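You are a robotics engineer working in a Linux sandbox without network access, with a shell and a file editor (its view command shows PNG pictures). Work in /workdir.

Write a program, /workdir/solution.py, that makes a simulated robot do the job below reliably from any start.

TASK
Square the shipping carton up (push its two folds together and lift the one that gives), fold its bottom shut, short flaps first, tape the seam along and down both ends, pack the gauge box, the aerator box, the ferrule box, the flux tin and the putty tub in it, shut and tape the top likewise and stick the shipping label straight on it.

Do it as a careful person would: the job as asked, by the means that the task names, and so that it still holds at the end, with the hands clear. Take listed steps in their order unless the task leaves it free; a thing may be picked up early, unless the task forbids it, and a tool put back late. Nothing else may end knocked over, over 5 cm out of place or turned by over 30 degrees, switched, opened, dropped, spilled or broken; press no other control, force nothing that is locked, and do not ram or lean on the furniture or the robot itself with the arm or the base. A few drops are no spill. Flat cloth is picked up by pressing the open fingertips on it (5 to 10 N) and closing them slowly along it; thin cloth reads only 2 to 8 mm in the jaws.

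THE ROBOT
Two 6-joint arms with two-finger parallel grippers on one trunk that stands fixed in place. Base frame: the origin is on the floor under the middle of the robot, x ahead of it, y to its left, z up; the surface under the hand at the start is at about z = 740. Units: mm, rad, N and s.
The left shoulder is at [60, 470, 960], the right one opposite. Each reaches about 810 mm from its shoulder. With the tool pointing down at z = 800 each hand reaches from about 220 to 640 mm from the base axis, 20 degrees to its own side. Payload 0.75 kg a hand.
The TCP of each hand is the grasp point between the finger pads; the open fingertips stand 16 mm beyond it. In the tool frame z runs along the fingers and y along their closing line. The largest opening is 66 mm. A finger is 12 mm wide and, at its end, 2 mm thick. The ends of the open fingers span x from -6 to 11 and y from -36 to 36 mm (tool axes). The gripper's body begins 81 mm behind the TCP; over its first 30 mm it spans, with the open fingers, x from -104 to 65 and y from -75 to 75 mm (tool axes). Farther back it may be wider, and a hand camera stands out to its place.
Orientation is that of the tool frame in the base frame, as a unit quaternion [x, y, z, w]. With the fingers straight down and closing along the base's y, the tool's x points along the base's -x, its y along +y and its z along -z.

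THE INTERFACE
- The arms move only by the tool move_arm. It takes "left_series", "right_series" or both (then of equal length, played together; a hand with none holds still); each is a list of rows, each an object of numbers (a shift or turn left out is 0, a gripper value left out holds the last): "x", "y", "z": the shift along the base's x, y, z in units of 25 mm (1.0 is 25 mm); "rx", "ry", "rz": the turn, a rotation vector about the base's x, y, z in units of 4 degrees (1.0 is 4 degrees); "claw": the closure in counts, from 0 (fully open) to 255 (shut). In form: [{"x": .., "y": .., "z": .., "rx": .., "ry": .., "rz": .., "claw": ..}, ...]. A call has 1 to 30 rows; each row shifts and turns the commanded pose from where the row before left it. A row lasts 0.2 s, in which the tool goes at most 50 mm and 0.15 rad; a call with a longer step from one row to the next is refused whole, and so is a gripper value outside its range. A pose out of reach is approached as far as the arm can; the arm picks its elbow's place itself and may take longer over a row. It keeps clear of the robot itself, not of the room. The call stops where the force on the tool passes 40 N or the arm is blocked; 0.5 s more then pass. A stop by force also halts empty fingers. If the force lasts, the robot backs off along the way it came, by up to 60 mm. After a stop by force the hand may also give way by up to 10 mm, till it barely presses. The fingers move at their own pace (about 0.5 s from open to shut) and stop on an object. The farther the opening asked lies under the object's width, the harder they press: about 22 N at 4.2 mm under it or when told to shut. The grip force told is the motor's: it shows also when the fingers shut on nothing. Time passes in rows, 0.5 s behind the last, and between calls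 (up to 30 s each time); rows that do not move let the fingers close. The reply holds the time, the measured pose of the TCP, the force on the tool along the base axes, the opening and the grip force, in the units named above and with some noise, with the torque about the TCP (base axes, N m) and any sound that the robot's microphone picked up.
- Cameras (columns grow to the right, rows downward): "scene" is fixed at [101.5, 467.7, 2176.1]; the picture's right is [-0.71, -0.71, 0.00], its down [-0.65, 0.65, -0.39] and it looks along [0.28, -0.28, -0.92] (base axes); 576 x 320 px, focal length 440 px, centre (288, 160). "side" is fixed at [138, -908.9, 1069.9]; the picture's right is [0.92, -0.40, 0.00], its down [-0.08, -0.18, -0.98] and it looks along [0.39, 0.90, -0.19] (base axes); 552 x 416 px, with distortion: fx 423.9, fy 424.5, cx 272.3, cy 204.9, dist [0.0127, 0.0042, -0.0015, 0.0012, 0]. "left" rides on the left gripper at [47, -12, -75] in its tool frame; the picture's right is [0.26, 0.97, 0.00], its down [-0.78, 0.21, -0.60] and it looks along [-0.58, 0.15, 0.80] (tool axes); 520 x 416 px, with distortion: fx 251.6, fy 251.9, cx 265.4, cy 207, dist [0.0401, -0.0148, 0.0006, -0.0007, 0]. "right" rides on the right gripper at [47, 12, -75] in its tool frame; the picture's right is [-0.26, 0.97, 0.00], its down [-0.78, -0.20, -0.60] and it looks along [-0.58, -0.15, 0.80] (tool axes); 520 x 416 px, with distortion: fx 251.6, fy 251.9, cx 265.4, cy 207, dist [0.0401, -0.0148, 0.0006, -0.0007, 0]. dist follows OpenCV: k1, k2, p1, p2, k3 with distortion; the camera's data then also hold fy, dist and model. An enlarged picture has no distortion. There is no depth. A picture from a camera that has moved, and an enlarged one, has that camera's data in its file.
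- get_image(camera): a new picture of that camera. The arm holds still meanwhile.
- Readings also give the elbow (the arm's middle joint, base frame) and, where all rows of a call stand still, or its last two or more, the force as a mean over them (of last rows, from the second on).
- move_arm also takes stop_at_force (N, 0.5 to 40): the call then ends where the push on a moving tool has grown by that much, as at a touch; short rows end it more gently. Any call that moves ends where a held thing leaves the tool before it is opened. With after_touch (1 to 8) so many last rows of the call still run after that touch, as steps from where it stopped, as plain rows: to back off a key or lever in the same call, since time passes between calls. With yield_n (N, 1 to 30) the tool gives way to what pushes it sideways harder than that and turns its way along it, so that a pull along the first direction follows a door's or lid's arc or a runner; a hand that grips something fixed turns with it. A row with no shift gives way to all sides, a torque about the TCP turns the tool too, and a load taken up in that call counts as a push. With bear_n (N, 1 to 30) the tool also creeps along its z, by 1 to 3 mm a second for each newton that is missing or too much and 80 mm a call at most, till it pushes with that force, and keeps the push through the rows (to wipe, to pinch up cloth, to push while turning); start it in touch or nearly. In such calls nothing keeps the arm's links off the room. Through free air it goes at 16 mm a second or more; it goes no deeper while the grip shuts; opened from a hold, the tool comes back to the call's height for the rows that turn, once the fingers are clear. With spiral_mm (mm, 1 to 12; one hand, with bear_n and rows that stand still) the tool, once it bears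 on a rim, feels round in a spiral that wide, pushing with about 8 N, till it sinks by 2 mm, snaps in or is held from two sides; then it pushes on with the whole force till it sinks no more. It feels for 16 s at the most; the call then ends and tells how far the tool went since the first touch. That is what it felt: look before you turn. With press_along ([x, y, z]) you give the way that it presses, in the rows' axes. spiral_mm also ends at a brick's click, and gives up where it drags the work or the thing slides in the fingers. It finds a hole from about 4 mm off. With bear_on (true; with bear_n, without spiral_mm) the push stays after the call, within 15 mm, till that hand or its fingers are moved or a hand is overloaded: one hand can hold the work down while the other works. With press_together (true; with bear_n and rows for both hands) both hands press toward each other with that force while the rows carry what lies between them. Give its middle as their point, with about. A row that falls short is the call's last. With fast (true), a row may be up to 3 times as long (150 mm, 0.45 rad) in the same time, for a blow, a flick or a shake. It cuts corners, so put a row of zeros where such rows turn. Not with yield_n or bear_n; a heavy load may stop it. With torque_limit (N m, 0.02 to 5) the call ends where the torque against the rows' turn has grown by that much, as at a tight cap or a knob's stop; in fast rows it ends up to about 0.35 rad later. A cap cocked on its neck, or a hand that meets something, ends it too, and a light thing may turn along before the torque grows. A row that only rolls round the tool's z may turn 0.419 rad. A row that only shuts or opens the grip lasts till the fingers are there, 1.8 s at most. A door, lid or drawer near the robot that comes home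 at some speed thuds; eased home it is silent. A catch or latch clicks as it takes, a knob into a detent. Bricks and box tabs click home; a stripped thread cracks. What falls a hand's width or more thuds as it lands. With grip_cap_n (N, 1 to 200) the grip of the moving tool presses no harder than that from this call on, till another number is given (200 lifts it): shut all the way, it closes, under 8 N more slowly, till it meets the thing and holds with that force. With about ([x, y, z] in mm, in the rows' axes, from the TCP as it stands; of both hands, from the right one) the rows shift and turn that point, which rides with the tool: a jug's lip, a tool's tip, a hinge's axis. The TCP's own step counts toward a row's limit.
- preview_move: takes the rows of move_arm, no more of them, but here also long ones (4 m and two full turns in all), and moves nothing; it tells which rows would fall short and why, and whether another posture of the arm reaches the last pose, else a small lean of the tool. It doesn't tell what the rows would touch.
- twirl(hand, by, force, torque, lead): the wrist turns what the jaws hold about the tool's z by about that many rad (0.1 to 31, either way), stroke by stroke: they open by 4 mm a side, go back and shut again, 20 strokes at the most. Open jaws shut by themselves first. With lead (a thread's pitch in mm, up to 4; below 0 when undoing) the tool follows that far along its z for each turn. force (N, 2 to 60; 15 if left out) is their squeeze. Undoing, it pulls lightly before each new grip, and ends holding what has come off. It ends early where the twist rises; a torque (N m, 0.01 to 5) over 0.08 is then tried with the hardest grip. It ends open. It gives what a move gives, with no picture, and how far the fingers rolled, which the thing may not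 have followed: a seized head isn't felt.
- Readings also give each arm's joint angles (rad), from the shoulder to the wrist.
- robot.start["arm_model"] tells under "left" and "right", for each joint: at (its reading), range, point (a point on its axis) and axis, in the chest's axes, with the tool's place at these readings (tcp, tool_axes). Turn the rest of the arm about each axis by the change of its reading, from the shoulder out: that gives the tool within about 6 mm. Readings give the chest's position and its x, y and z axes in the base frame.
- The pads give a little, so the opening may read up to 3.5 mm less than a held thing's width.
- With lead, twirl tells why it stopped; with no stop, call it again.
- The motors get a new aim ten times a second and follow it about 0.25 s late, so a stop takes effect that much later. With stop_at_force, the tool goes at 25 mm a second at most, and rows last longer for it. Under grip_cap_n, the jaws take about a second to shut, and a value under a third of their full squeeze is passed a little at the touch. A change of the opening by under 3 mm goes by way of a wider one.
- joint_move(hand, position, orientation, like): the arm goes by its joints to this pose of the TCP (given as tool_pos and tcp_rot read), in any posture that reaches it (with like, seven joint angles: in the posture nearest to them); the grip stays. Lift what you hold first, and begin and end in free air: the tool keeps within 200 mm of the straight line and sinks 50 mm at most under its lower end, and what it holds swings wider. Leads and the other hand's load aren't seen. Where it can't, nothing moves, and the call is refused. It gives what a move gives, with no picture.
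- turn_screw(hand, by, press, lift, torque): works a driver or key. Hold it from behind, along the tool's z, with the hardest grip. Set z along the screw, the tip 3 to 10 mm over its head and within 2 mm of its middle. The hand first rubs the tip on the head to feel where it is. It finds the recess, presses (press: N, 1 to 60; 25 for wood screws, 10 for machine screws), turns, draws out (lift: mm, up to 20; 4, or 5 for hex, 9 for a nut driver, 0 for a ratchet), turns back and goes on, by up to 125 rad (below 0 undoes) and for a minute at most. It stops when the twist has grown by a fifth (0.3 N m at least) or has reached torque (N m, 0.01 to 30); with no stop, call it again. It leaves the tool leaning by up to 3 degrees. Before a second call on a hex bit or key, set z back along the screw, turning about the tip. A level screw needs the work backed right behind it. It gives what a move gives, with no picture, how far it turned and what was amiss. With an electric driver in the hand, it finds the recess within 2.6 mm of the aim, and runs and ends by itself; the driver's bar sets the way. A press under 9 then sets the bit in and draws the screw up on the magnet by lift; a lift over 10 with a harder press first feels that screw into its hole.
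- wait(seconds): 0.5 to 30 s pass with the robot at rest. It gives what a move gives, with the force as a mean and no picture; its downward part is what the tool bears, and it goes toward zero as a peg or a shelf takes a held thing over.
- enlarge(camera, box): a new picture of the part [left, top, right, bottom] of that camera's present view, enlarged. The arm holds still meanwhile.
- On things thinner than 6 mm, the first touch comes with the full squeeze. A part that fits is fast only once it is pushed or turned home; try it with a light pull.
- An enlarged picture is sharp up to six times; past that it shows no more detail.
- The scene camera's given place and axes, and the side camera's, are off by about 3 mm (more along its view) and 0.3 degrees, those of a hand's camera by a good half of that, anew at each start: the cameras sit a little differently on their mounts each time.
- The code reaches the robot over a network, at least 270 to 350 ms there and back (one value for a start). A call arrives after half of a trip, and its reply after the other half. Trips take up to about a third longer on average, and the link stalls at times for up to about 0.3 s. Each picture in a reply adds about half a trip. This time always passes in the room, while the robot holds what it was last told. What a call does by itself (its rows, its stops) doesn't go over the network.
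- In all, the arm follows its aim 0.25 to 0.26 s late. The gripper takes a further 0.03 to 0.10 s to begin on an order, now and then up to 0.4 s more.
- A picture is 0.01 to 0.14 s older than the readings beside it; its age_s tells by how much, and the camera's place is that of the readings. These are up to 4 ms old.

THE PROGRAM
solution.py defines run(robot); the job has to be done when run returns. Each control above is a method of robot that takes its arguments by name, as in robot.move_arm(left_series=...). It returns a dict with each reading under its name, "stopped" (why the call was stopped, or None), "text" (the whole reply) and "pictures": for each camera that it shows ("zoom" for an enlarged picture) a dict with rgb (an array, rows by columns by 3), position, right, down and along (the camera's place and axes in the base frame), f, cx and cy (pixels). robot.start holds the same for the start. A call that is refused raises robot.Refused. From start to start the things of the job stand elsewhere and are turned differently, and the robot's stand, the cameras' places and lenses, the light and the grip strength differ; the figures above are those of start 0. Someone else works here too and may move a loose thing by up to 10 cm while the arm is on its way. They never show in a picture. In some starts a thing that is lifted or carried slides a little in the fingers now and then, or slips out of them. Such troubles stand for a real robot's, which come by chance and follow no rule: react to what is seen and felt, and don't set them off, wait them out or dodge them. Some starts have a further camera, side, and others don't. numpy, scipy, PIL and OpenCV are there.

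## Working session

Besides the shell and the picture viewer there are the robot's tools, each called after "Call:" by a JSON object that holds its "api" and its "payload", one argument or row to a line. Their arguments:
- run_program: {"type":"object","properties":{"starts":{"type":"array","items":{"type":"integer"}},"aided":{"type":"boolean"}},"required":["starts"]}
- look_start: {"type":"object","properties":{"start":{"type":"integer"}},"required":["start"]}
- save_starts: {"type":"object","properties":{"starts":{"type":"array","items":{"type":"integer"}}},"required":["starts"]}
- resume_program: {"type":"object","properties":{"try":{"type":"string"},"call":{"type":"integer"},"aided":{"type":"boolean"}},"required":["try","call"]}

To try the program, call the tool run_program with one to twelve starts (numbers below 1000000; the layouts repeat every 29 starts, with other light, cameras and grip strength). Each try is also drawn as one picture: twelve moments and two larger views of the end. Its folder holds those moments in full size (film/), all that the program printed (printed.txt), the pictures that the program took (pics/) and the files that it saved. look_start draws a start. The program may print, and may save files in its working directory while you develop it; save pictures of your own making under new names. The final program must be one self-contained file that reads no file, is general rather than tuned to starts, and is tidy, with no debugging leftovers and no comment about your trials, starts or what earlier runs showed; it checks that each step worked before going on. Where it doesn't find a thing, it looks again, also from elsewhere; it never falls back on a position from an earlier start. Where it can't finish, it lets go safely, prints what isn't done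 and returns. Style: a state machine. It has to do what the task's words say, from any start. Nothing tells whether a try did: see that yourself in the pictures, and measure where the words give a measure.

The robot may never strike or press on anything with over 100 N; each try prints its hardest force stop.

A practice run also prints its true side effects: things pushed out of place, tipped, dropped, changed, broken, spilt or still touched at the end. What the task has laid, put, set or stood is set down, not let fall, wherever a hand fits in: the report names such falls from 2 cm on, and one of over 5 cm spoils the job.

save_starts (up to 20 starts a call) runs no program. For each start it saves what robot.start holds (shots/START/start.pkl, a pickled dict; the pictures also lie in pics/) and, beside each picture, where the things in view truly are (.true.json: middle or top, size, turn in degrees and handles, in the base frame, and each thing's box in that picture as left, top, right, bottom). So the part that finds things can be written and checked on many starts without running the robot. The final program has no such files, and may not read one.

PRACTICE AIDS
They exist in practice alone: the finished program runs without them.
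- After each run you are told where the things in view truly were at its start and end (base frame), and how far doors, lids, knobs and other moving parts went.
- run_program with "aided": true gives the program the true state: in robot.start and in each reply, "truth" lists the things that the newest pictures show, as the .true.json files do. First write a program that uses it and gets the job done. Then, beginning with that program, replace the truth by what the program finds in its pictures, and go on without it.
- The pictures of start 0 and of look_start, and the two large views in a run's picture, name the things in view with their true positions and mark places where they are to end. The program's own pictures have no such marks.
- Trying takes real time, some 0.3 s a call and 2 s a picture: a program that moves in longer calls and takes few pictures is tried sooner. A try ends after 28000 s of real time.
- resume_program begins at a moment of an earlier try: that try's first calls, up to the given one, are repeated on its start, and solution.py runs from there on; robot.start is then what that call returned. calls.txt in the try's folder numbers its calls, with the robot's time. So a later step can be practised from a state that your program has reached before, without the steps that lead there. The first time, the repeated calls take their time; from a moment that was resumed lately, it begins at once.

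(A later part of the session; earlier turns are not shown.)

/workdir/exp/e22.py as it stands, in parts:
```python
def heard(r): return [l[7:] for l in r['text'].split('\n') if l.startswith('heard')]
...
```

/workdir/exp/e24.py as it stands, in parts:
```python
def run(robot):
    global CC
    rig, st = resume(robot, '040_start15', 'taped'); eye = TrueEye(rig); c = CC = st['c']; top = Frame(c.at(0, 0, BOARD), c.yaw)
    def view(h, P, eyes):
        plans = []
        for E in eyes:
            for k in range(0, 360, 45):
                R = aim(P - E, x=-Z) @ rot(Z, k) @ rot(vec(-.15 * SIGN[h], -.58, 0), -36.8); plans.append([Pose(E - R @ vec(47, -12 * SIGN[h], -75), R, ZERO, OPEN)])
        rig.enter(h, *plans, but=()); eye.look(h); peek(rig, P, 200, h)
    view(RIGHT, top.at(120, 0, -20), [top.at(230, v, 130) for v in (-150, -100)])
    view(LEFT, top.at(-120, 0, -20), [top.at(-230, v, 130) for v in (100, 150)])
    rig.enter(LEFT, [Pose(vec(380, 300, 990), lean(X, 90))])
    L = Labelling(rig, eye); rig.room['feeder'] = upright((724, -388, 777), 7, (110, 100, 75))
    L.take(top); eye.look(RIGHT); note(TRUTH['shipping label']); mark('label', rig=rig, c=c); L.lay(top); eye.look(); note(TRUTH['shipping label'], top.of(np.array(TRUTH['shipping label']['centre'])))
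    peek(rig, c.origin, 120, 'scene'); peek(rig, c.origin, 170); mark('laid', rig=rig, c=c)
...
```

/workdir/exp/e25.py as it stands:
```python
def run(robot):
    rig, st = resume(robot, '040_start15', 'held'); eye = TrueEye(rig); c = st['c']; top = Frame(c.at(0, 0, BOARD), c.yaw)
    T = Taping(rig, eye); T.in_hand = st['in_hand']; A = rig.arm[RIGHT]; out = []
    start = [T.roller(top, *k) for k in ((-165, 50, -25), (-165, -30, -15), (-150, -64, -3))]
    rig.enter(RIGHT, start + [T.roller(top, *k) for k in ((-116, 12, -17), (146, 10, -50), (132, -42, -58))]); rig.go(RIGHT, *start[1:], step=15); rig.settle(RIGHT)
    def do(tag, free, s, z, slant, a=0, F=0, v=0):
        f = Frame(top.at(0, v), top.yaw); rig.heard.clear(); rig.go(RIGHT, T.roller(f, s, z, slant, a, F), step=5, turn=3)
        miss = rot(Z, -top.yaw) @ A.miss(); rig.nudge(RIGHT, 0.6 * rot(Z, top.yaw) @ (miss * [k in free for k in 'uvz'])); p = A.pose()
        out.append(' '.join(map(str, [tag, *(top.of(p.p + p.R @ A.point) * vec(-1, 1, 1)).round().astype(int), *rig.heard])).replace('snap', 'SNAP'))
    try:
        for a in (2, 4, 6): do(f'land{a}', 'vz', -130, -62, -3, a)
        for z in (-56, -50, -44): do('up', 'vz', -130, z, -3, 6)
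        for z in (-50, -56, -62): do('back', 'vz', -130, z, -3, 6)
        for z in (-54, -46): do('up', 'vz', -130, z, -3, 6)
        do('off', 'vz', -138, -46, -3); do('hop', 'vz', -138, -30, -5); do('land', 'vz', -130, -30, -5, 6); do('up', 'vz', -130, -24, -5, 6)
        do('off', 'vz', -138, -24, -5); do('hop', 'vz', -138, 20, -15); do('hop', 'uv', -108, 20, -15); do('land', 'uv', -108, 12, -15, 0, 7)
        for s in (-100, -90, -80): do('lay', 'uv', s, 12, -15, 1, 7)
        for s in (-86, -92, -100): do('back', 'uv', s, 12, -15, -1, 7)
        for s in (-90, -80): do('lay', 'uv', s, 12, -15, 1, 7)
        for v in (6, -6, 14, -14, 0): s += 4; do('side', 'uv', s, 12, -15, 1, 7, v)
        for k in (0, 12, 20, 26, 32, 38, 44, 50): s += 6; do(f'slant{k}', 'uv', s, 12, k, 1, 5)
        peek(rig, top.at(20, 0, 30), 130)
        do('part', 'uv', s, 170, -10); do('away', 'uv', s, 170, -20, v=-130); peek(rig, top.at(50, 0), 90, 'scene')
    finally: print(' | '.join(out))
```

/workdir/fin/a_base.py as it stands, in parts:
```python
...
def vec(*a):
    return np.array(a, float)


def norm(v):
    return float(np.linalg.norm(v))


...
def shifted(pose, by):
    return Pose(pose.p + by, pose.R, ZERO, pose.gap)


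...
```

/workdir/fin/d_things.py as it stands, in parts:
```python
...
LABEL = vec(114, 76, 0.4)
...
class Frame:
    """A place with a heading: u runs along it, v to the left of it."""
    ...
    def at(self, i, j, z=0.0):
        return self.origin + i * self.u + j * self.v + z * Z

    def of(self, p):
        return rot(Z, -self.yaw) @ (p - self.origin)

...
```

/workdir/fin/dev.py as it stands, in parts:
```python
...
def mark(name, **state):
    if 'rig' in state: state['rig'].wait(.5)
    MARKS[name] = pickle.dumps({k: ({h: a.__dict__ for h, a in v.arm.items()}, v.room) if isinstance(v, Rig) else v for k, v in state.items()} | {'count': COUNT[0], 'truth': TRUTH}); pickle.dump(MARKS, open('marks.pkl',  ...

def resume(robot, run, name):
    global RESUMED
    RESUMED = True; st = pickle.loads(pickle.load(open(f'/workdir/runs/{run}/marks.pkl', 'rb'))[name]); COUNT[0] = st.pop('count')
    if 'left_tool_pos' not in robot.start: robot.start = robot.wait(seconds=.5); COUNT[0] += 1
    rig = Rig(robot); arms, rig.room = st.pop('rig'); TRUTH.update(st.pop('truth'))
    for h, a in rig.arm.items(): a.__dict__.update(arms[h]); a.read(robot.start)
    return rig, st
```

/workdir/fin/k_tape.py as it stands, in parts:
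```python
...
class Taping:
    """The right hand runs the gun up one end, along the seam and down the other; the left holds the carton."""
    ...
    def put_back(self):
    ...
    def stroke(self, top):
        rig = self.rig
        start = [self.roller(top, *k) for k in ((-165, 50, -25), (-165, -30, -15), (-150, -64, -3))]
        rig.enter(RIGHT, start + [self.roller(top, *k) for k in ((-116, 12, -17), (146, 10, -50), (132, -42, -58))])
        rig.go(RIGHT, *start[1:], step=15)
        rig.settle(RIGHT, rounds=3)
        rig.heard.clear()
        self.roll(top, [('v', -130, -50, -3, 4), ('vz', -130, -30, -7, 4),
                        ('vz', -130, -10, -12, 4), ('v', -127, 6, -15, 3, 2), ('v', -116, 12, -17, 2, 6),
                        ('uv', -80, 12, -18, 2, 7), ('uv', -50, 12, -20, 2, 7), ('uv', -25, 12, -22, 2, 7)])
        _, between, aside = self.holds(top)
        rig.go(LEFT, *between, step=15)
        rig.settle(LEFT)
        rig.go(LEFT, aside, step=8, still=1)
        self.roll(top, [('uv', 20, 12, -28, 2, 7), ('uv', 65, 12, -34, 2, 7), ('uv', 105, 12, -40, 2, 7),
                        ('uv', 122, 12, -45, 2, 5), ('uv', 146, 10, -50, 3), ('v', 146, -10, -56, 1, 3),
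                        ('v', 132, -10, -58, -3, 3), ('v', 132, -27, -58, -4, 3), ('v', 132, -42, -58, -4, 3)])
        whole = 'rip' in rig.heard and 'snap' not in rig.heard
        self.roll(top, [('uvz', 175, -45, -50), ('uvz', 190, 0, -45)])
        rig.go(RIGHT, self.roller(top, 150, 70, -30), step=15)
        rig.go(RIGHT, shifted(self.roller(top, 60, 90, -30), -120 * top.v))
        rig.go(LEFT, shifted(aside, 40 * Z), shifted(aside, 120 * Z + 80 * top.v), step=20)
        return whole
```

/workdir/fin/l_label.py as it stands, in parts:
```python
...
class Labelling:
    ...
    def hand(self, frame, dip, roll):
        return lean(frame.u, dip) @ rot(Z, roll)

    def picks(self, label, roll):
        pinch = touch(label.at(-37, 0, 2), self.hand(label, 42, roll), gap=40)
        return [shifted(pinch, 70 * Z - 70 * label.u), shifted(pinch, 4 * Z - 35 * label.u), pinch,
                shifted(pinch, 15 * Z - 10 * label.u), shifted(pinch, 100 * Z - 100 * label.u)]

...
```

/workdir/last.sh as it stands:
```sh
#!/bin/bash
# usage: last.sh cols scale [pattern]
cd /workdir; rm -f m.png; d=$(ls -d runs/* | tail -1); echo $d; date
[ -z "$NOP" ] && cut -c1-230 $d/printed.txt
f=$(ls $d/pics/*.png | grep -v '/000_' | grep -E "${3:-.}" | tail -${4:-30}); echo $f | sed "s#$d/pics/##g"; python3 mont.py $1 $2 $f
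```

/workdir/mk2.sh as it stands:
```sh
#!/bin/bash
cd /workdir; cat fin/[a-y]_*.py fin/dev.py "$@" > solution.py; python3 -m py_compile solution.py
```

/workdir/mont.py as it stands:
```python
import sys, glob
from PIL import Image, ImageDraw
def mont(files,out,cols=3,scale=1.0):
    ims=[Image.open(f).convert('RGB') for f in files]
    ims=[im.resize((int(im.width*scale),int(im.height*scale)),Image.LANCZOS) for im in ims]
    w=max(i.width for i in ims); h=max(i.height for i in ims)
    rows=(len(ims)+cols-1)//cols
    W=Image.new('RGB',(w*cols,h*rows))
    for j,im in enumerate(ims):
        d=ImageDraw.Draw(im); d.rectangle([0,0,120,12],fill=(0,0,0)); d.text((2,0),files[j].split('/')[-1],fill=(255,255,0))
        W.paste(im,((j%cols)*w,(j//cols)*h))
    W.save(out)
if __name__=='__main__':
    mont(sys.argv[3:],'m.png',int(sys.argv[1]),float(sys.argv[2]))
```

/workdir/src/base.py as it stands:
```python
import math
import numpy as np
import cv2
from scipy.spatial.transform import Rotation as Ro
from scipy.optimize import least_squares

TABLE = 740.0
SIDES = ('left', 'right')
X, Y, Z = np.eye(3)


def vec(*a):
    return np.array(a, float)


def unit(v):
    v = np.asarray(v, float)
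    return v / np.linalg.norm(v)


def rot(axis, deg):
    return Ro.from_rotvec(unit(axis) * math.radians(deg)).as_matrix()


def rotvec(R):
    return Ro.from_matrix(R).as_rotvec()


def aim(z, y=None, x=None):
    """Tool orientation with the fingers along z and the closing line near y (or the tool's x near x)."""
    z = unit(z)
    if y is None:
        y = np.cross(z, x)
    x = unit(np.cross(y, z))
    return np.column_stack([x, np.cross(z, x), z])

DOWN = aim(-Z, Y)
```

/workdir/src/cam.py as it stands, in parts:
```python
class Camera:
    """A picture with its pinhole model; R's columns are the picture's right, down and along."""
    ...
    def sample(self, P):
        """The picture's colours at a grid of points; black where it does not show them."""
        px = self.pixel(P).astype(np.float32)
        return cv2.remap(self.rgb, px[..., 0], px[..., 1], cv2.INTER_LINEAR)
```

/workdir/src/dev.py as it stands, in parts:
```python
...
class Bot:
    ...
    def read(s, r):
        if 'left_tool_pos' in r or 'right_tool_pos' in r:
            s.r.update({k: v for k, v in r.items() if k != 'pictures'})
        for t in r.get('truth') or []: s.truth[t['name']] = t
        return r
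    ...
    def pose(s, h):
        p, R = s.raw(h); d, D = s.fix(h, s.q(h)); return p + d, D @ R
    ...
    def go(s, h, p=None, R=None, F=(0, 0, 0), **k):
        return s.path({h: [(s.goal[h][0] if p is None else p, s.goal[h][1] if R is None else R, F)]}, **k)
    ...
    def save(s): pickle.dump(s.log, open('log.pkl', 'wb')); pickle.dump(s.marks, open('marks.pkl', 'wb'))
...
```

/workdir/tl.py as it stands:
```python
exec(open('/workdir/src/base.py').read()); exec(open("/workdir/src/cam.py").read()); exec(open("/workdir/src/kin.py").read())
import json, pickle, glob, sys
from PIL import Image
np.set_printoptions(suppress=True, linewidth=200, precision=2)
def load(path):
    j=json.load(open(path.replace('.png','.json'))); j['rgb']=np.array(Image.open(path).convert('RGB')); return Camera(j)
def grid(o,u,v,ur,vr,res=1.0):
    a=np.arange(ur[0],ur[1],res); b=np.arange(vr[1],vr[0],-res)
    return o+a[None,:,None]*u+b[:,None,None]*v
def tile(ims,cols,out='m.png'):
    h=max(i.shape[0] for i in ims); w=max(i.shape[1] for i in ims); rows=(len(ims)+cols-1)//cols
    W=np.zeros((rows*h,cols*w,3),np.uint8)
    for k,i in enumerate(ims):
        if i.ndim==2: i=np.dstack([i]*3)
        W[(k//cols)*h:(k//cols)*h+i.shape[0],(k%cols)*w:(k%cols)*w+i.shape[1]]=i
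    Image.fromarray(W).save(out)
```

View /workdir/m.png

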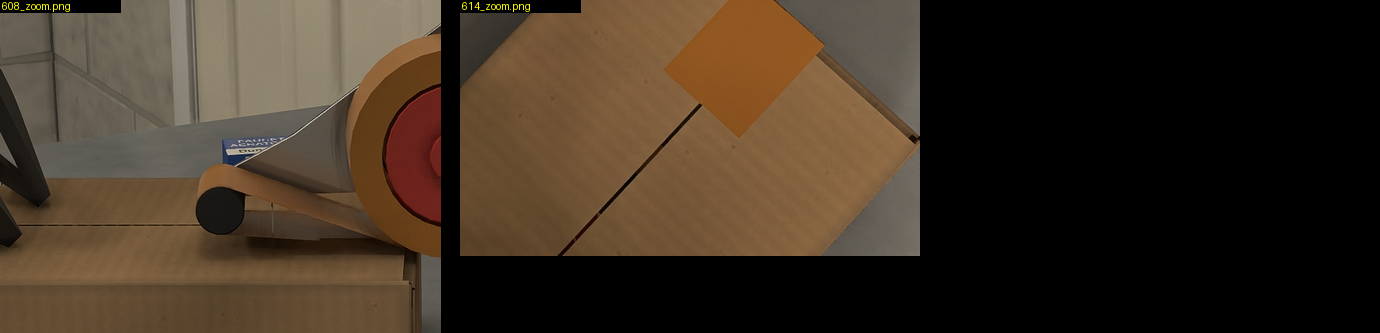

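```bash
cd /workdir
python3 - <<'EOF'
s=open('fin/l_label.py').read()
s=s.replace("self.hand(label, 42, roll)","self.hand(label, 33, roll)")
open('fin/l_label.py','w').write(s)
s=open('fin/k_tape.py').read()
s=s.replace("(-150, -64, -3)","(-150, -48, -3)").replace("[('v', -130, -50, -3, 4), ('vz', -130, -30, -7, 4),\n                        ('vz', -130, -10, -12, 4),","[('vz', -130, -43, -3, 4), ('vz', -130, -28, -5, 4),\n                        ('vz', -130, -10, -9, 4),")
a=s.index("        self.roll(top, [('uv', 20, 12"); b=s.index("        whole =")
s=s[:a]+"""        self.roll(top, [('uv', 20, 12, -28, 2, 7), ('uv', 65, 12, -34, 2, 7), ('uv', 105, 12, -40, 2, 7),
                        ('uv', 130, 12, -45, 2, 7), ('v', 146, 3, -52, 1, 4), ('v', 132, -3, -58, -3, 3),
                        ('v', 132, -18, -58, -4, 3), ('v', 132, -32, -58, -4, 3)])
"""+s[b:]
open('fin/k_tape.py','w').write(s)
s=open('exp/e24.py').read()
s=s.replace("'040_start15', 'taped'","'040_start15', 'held'")
s=s.replace("    def view(","    T = Taping(rig, eye); T.in_hand, T.home = st['in_hand'], st['home']; T.stroke(top); print(' | '.join(OUT)); rig.go(LEFT, shifted(rig.arm[LEFT].goal, 150 * Y + 50 * Z)); eye.last = rig.arm[RIGHT].point, T.in_hand; T.put_back()\n    def view(")
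s=s.replace("    L = Labelling","    mark('taped', rig=rig, c=c); L = Labelling")
open('exp/e24.py','w').write(s)
open('fin/dev.py','a').write('''
OUT = []
_roll = Taping.roll
def roll(self, top, steps):
    for s in steps:
        n = len(self.rig.heard); _roll(self, top, [s]); p = self.arm.pose(); OUT.append(' '.join(map(str, [*(top.of(p.p + p.R @ self.arm.point) * vec(-1, 1, 1)).round().astype(int), *self.rig.heard[n:]])).replace('snap', 'SNAP'))
Taping.roll = roll
''')
EOF
./mk2.sh exp/e24.py
```

```text
(no output)
```

Call:
{"api": "resume_program", "payload": {
  "try": "040_start15",
  "call": 490,
  "aided": true
}}

```text
start 15: the program ran to its end; ended at 1207 s after 86 calls; force stops 0; side effects: sold putty on the floor; sold putty was dropped, not set down; picture: runs/044_start15/film.png
truly, at the start (base frame, mm): shipping carton middle [488.0, -7.0, 742.0], turned -87.0 degrees; gauge box middle [335.0, 358.0, 758.0], turned 168.0 degrees; shipping carton inside top [443.0, -10.0, 828.0], turned -87.0 degrees; aerator box middle [601.0, 275.0, 755.0], turned -17.0 degrees; ferrule box middle [498.0, 234.0, 754.0], turned 122.0 degrees; flux tin middle [503.0, 367.0, 752.0], turned -37.0 degrees; putty tub middle [379.0, 246.0, 759.0], turned 8.0 degrees; shipping label middle [698.0, -391.0, 815.0], turned -83.0 degrees; shipping carton front bottom flap middle [394.0, -12.0, 742.0], turned to 0.0 degrees (shut 90.0, open 0.0); shipping carton left bottom flap middle [396.0, 23.0, 749.0], turned to 0.0 degrees (shut 90.0, open 0.0); shipping carton back bottom flap middle [402.0, -182.0, 752.0], turned to 0.0 degrees (shut 90.0, open 0.0); shipping carton left wall middle [486.0, 28.0, 749.0], turned to 2.0 degrees (shut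 90.0, open 0.0); shipping carton right bottom flap middle [408.0, -217.0, 745.0], turned to -0.0 degrees (shut 90.0, open 0.0); shipping carton back wall middle [496.0, -177.0, 752.0], turned to 178.0 degrees (shut 90.0, open 0.0); shipping carton right wall middle [498.0, -212.0, 745.0], turned to 2.0 degrees (shut 90.0, open 0.0); shipping carton left top flap middle [576.0, 32.0, 749.0], turned to 0.0 degrees (shut 90.0, open 0.0)
truly, at the end (base frame, mm): shipping carton middle [359.0, -171.0, 792.0], turned 151.0 degrees; aerator box middle [601.0, 275.0, 755.0], turned -17.0 degrees; shipping label middle [381.0, -137.0, 846.0], turned -118.0 degrees; shipping carton right top flap middle [332.0, -57.0, 839.0], turned to 89.9 degrees (shut 90.0, open 0.0); shipping carton front top flap middle [380.0, -134.0, 843.0], turned to 90.1 degrees (shut 90.0, open 0.0); shipping carton right wall middle [294.0, -36.0, 792.0], turned to 89.9 degrees (shut 90.0, open 0.0); shipping carton back top flap middle [422.0, -57.0, 843.0], turned to 90.2 degrees (shut 90.0, open 0.0); shipping carton left top flap middle [470.0, -134.0, 838.0], turned to 90.9 degrees (shut 90.0, open 0.0); shipping carton back wall middle [443.0, -19.0, 792.0], turned to 90.1 degrees (shut 90.0, open 0.0); shipping carton left wall middle [508.0, -154.0, 792.0], turned to 89.9 degrees (shut 90.0, open 0.0)
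truly, parts that move: shipping carton front bottom flap turns from 90 (shut) to 0 (open) degrees: 0 at the start, 0 to 0 on the way, 0 at the end; shipping carton left bottom flap turns from 90 (shut) to 0 (open) degrees: 0 at the start, 0 to 89.8 on the way, 89.8 at the end; shipping carton back bottom flap turns from 90 (shut) to 0 (open) degrees: 0 at the start, 0 to 0 on the way, 0 at the end; shipping carton left wall turns from 90 (shut) to 0 (open) degrees: 2 at the start, 2 to 89.9 on the way, 89.9 at the end; shipping carton right bottom flap turns from 90 (shut) to 0 (open) degrees: -0 at the start, -0 to -0 on the way, -0 at the end; shipping carton back wall turns from 90 (shut) to 0 (open) degrees: 178 at the start, 90.1 to 178 on the way, 90.1 at the end; shipping carton right wall turns from 90 (shut) to 0 (open) degrees: 2 at the start, 2 to 89.9 on the way, 89.9 at the end; shipping carton left top flap turns from 90 (shut) to 0 (open) degrees: 0 at the start, 0 to 91 on the way, 90.9 at the end
-123 1 -48 rip | -119 -3 -32 SNAP, rip | -119 2 -11 rip | -111 2 8 | -110 -6 8 | -65 3 12 rip | -46 1 10 rip | -23 -2 9 rip | 25 -1 9 rip, rip | 65 0 7 rip, rip | 105 -2 5 rip, rip | 130 -1 4 rip | 141 0 -6 | 125 0 -7 rip | 124 1 -20 | 123 0 -33 rip | 156 6 -40 | 185 0 1
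[528] peek bb=90 bt=90 fb=90 ft=90 lb=90 lt=91 lw=90 rt=90 [[359.0, -172.0, 792.0], 151.0, 90]
[530] peek bb=90 bt=90 fb=90 ft=90 lb=90 lt=91 lw=90 rt=90 [[359.0, -172.0, 792.0], 151.0, 90]
[532] gun [459.0, -484.0, 769.0] 10.0
[535] peek bb=90 bt=90 fb=90 ft=90 lb=90 lt=91 lw=90 rt=90 [[359.0, -172.0, 792.0], 151.0, 90]
[538] peek bb=90 bt=90 fb=90 ft=90 lb=90 lt=91 lw=90 rt=90 [[359.0, -172.0, 792.0], 151.0, 90]
[540] MARK taped
[550] peek bb=90 bt=90 fb=90 ft=90 lb=90 lt=91 lw=90 rt=90 [[359.0, -172.0, 792.0], 151.0, 90]
[552] peek bb=90 bt=90 fb=90 ft=90 lb=90 lt=91 lw=90 rt=90 [[359.0, -172.0, 792.0], 151.0, 90]
[555] {'name': 'shipping label', 'centre': [587.0, -406.0, 885.0], 'size': [76.0, 114.0, 0.0], 'yaw': -82.0, 'tilt': 46, 'foot_top_z': [847.0, 924.0]}
[556] MARK label
[564] peek bb=90 bt=90 fb=90 ft=90 lb=90 lt=91 lw=90 rt=90 [[359.0, -172.0, 792.0], 151.0, 90]
[567] peek bb=90 bt=90 fb=90 ft=90 lb=90 lt=91 lw=90 rt=90 [[359.0, -172.0, 792.0], 151.0, 90]
[570] peek bb=90 bt=90 fb=90 ft=90 lb=90 lt=91 lw=90 rt=90 [[359.0, -172.0, 792.0], 151.0, 90]
[573] {'name': 'shipping label', 'centre': [381.0, -137.0, 846.0], 'size': [76.0, 114.0, 0.0], 'yaw': -118.0, 'tilt': 2, 'foot_top_z': [845.0, 847.0]} [  4.51 -40.13   0.  ]
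[574] peek bb=90 bt=90 fb=90 ft=90 lb=90 lt=91 lw=90 rt=90 [[359.0, -171.0, 792.0], 151.0, 90]
[575] peek bb=90 bt=90 fb=90 ft=90 lb=90 lt=91 lw=90 rt=90 [[359.0, -171.0, 792.0], 151.0, 90]
[576] MARK laid
```

```bash
cd /workdir && NOP=1 ./last.sh 3 0.8 'zoom' 9
```

```text
runs/044_start15
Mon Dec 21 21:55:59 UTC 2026
606_zoom.png 609_zoom.png 621_zoom.png 623_zoom.png 635_zoom.png 638_zoom.png 641_zoom.png 645_zoom.png 646_zoom.png
```

View /workdir/m.png

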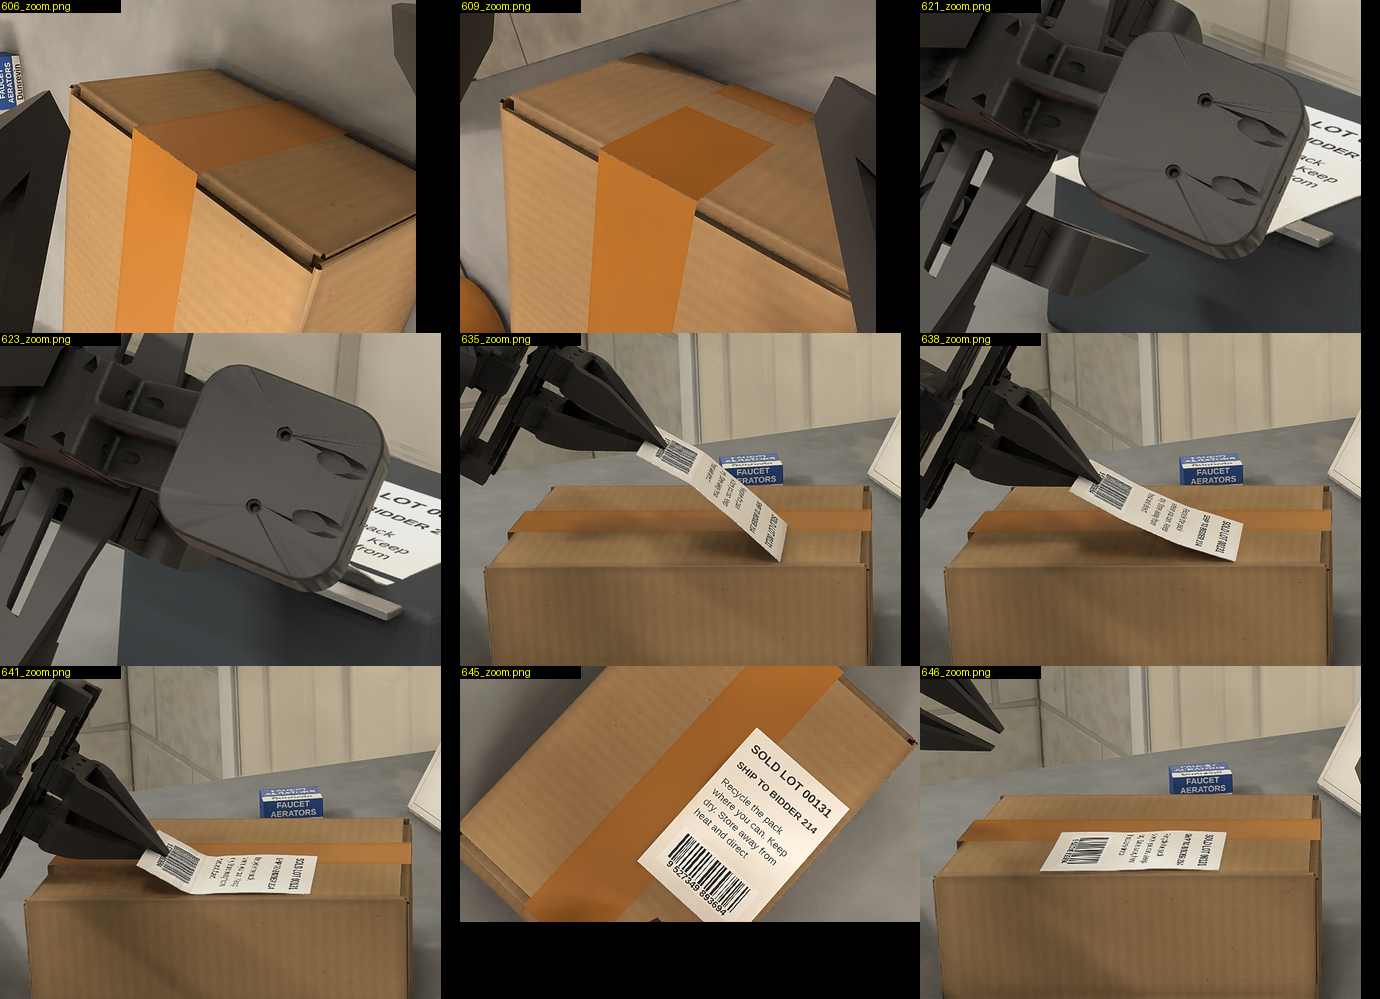

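```bash
cd /workdir
sed -i "s/(-150, -48, -3)/(-150, -44, -3)/; s/('vz', -130, -43, -3, 4)/('vz', -130, -40, -3, 4)/" fin/k_tape.py
python3 mont.py 4 0.62 $(for s in 0 1 2 3 4 5 6 7 8 9 10 11 12 13 14 16 17 19 20 21 22 24 25 27; do echo shots/$s/pics/000_scene.png; done); cat src/cam.py; cat t2.py | cut -c1-220
```

```text
class Camera:
    """A picture with its pinhole model; R's columns are the picture's right, down and along."""

    def __init__(self, pic):
        self.rgb = np.ascontiguousarray(pic['rgb'])
        self.p = np.array(pic['position'], float)
        u, _, vt = np.linalg.svd(np.column_stack([pic['right'], pic['down'], pic['along']]))
        self.R = u @ vt
        self.f = vec(pic['f'], pic.get('fy', pic['f']))
        self.c = vec(pic['cx'], pic['cy'])
        self.dist = np.array(pic.get('dist', np.zeros(5)), float)
        self.h, self.w = self.rgb.shape[:2]

    def _bend(self, q):
        k1, k2, p1, p2, k3 = self.dist
        x, y = q[..., 0], q[..., 1]
        r2 = np.minimum(x * x + y * y, 2.5)
        g = 1 + r2 * (k1 + r2 * (k2 + r2 * k3))
        return np.stack([x * g + 2 * p1 * x * y + p2 * (r2 + 2 * x * x),
                         y * g + p1 * (r2 + 2 * y * y) + 2 * p2 * x * y], -1)

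    def pixel(self, P):
        q = (np.asarray(P, float) - self.p) @ self.R
        depth = np.maximum(q[..., 2:], 1e-3)
        return self._bend(q[..., :2] / depth) * self.f + self.c - 0.5

    def ray(self, px):
        d = (np.asarray(px, float) + 0.5 - self.c) / self.f
        q = d.copy()
        for _ in range(5):
            q = q + d - self._bend(q)
        return np.concatenate([q, np.ones_like(q[..., :1])], -1) @ self.R.T

    def on_level(self, px, z):
        d = self.ray(px)
        return self.p + d * ((z - self.p[2]) / d[..., 2:])

    def sample(self, P):
        """The picture's colours at a grid of points; black where it does not show them."""
        px = self.pixel(P).astype(np.float32)
        return cv2.remap(self.rgb, px[..., 0], px[..., 1], cv2.INTER_LINEAR)
from tl import *
from scipy.ndimage import map_coordinates, gaussian_filter
import copy
log,am,truth=pickle.load(open(sys.argv[1]+'/log.pkl','rb'))
c=np.array(truth['shipping carton']['centre']); yaw=math.radians(truth['shipping carton']['yaw'])
u=vec(math.cos(yaw),math.sin(yaw),0); v=np.cross(Z,u); o=vec(c[0],c[1],0)
def top(a): return np.interp(a,[-120,50,290],[747.8,753.7,753.7])
def lines():
    L=[]
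    for a in np.linspace(-108,278,40):
        if abs(a-50)<8: continue
        vE,vC=(136,50.7) if a>50 else (132.5,47)
        if a>50: L+= [(a,vE,0,1,0),(a,-vE,0,-1,0)]
        L+=[(a,vC,0,1,1),(a,-vC,0,1,1)]
    for b in np.linspace(-127,127,30):
        if abs(b)>55: L+=[(-116.5,b,-1,0,0),(286.5,b,1,0,0),(50,b,1,0,1)]
        elif abs(b)<43: L+=[(50,b,1,0,1),(-120,b,-1,0,0),(290,b,1,0,0)]
    L=np.array(L); P=o+L[:,:1]*u+L[:,1:2]*v+top(L[:,0])[:,None]*Z
    return P,L[:,2:3]*u+L[:,3:4]*v,L[:,4],L
def moved(cam,x):
    k=copy.copy(cam); k.p=cam.p+x[:3]; k.R=Ro.from_rotvec(x[3:6]/300).as_matrix()@cam.R; return k
def resid(k,q,P,N):
    d=k.ray(q); W=k.p+d*((P[:,2]-k.p[2])/d[:,2])[:,None]
    return ((W-P)*N).sum(1)
def fit(cam):
    im=cam.rgb.astype(float); lum=im.mean(2); chroma=gaussian_filter(im[...,0]-im[...,2],0.7); ll=np.log(gaussian_filter(lum,0.7)+5)
    thr=np.median(lum[chroma>40])*0.56; dark=cv2.morphologyEx((lum<thr).astype(np.uint8),cv2.MORPH_OPEN,np.ones((9,9))); dark=cv2.dilate(dark,np.ones((9,9)))
    P,N,T,L=lines(); x=np.zeros(6)
    m=(chroma>0.42*lum).astype(np.float32); valid=1-dark
    G=grid(o+753*Z,u,v,(-200,370),(-220,220),5); A=((G-o)@u>-117)&((G-o)@u<287)&(abs((G-o)@v)<136)
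    for s in (10,4):
        mm=gaussian_filter(m*valid,s)/(gaussian_filter(valid.astype(float),s)+1e-3); AA=gaussian_filter(A.astype(float),s*0.3)
        def res(x):
            px=moved(cam,x).pixel(G); w=map_coordinates(valid,[px[...,1],px[...,0]],order=0,cval=0)
            return np.r_[((map_coordinates(mm,[px[...,1],px[...,0]],order=1,mode='nearest')-AA)*w).ravel(),x*0.03]
        x=least_squares(res,x,diff_step=None,x_scale=1,jac=lambda x:np.column_stack([(res(x+e*.5)-res(x-e*.5)) for e in np.eye(6)])).x
    for rng in (14,10,6,4,3):
        k=moved(cam,x); s=np.arange(-rng-4,rng+4.1,0.5); px=k.pixel(P[:,None]+N[:,None]*s[None,:,None])
        f=lambda a,o=1,cv=0:map_coordinates(a,[px[...,1],px[...,0]],order=o,cval=cv)
        ok=f(valid,0).min(1)>0
        ok&=~((T==0)&(((k.p-P)*N).sum(1)>0))
        C=f(chroma); Lq=f(ll)
        sc=np.where(T[:,None]==0,(C[:,4:-12]-C[:,12:-4])/15+(C[:,7:-9]-C[:,9:-7])/10,(Lq[:,:-16]+Lq[:,16:]-2*Lq[:,8:-8])/0.05)
        j=sc.argmax(1); ok&=sc.max(1)>1
        q=px[np.arange(len(P)),j+8][ok]
        x=least_squares(lambda x:resid(moved(cam,x),q,P[ok],N[ok]),x,loss='cauchy',f_scale=rng/6).x
    return moved(cam,x),(q,P[ok],N[ok])

data={'left':[],'right':[]}
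for h,r,p in log:
    if h=='scene': continue
    cam=Camera(p)
    try: k,obs=fit(cam)
    except Exception as e: continue
    P=np.array(r[h+'_tool_pos']); R=Ro.from_quat(r[h+'_tcp_rot']).as_matrix(); q=np.array(r[h+'_joint angles'])[[0,1,3,4,5,6]]
    e=np.percentile(abs(resid(k,*obs)),80); dR=k.R@cam.R.T; Pt=k.p+dR@(P-cam.p)
    if e<1.5 and len(obs[0])>60 and np.linalg.norm(Pt-P)<30: cam.rgb=None; data[h].append((cam,obs,q,P,R,Pt-P,rotvec(dR)))
print({h:len(v) for h,v in data.items()})
pickle.dump(data,open(sys.argv[1]+'/cal.pkl','wb'))
```

View /workdir/m.png

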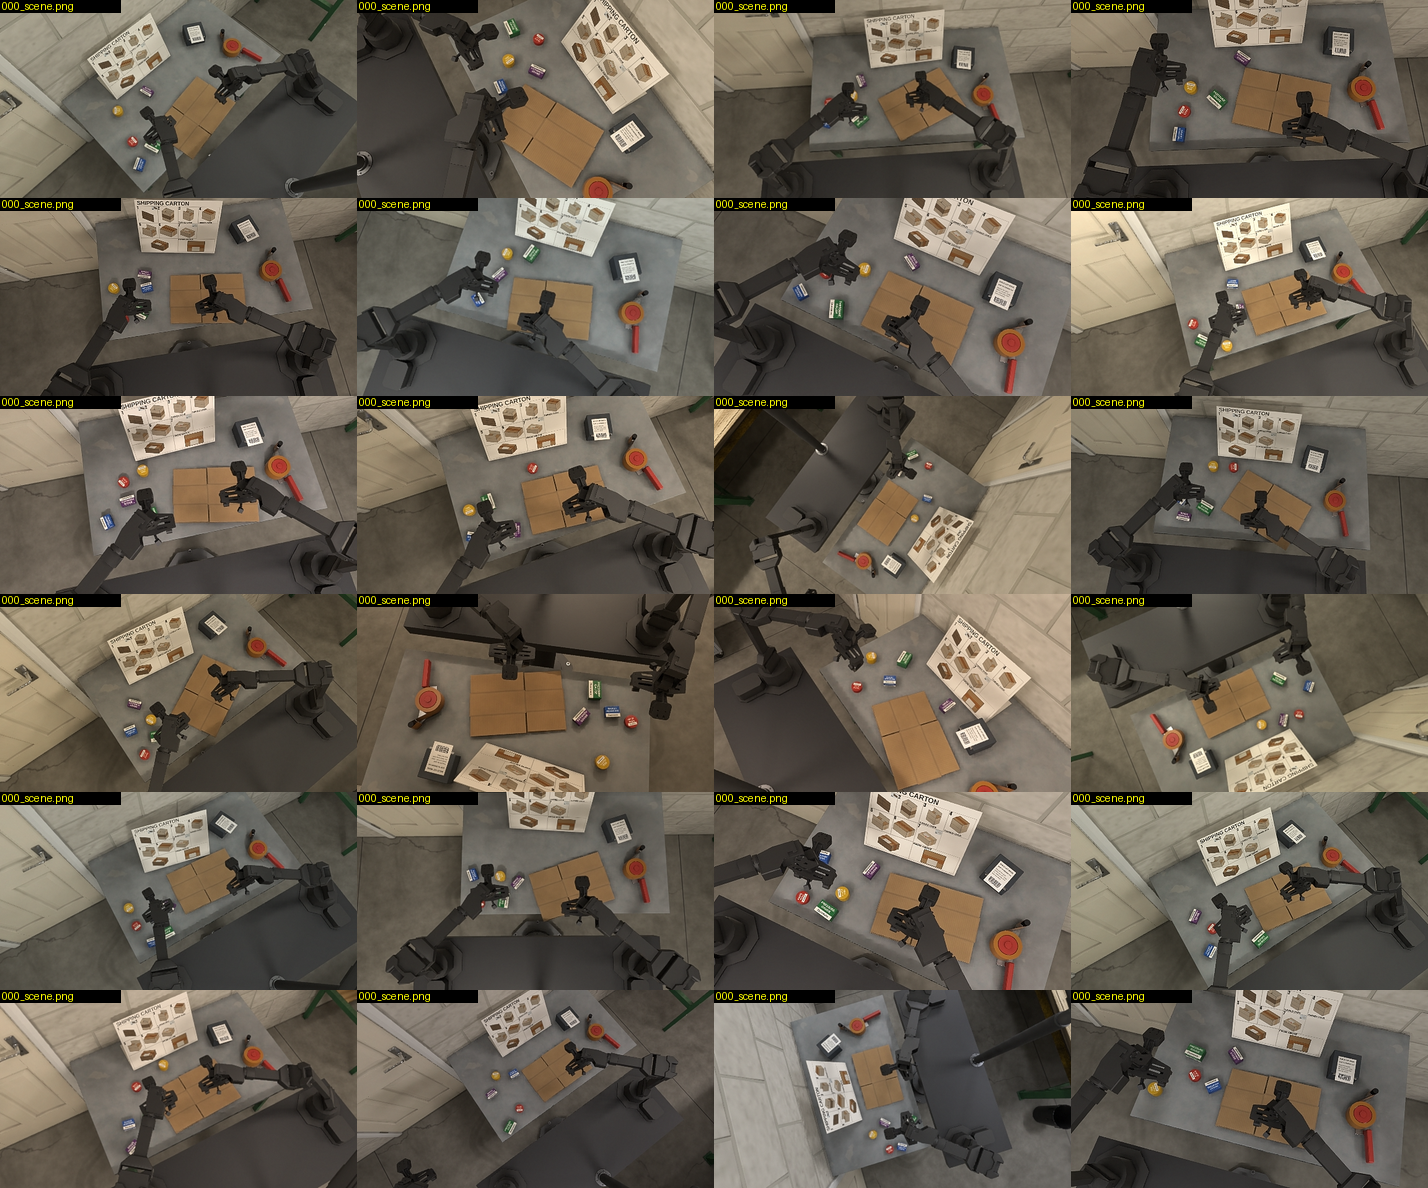

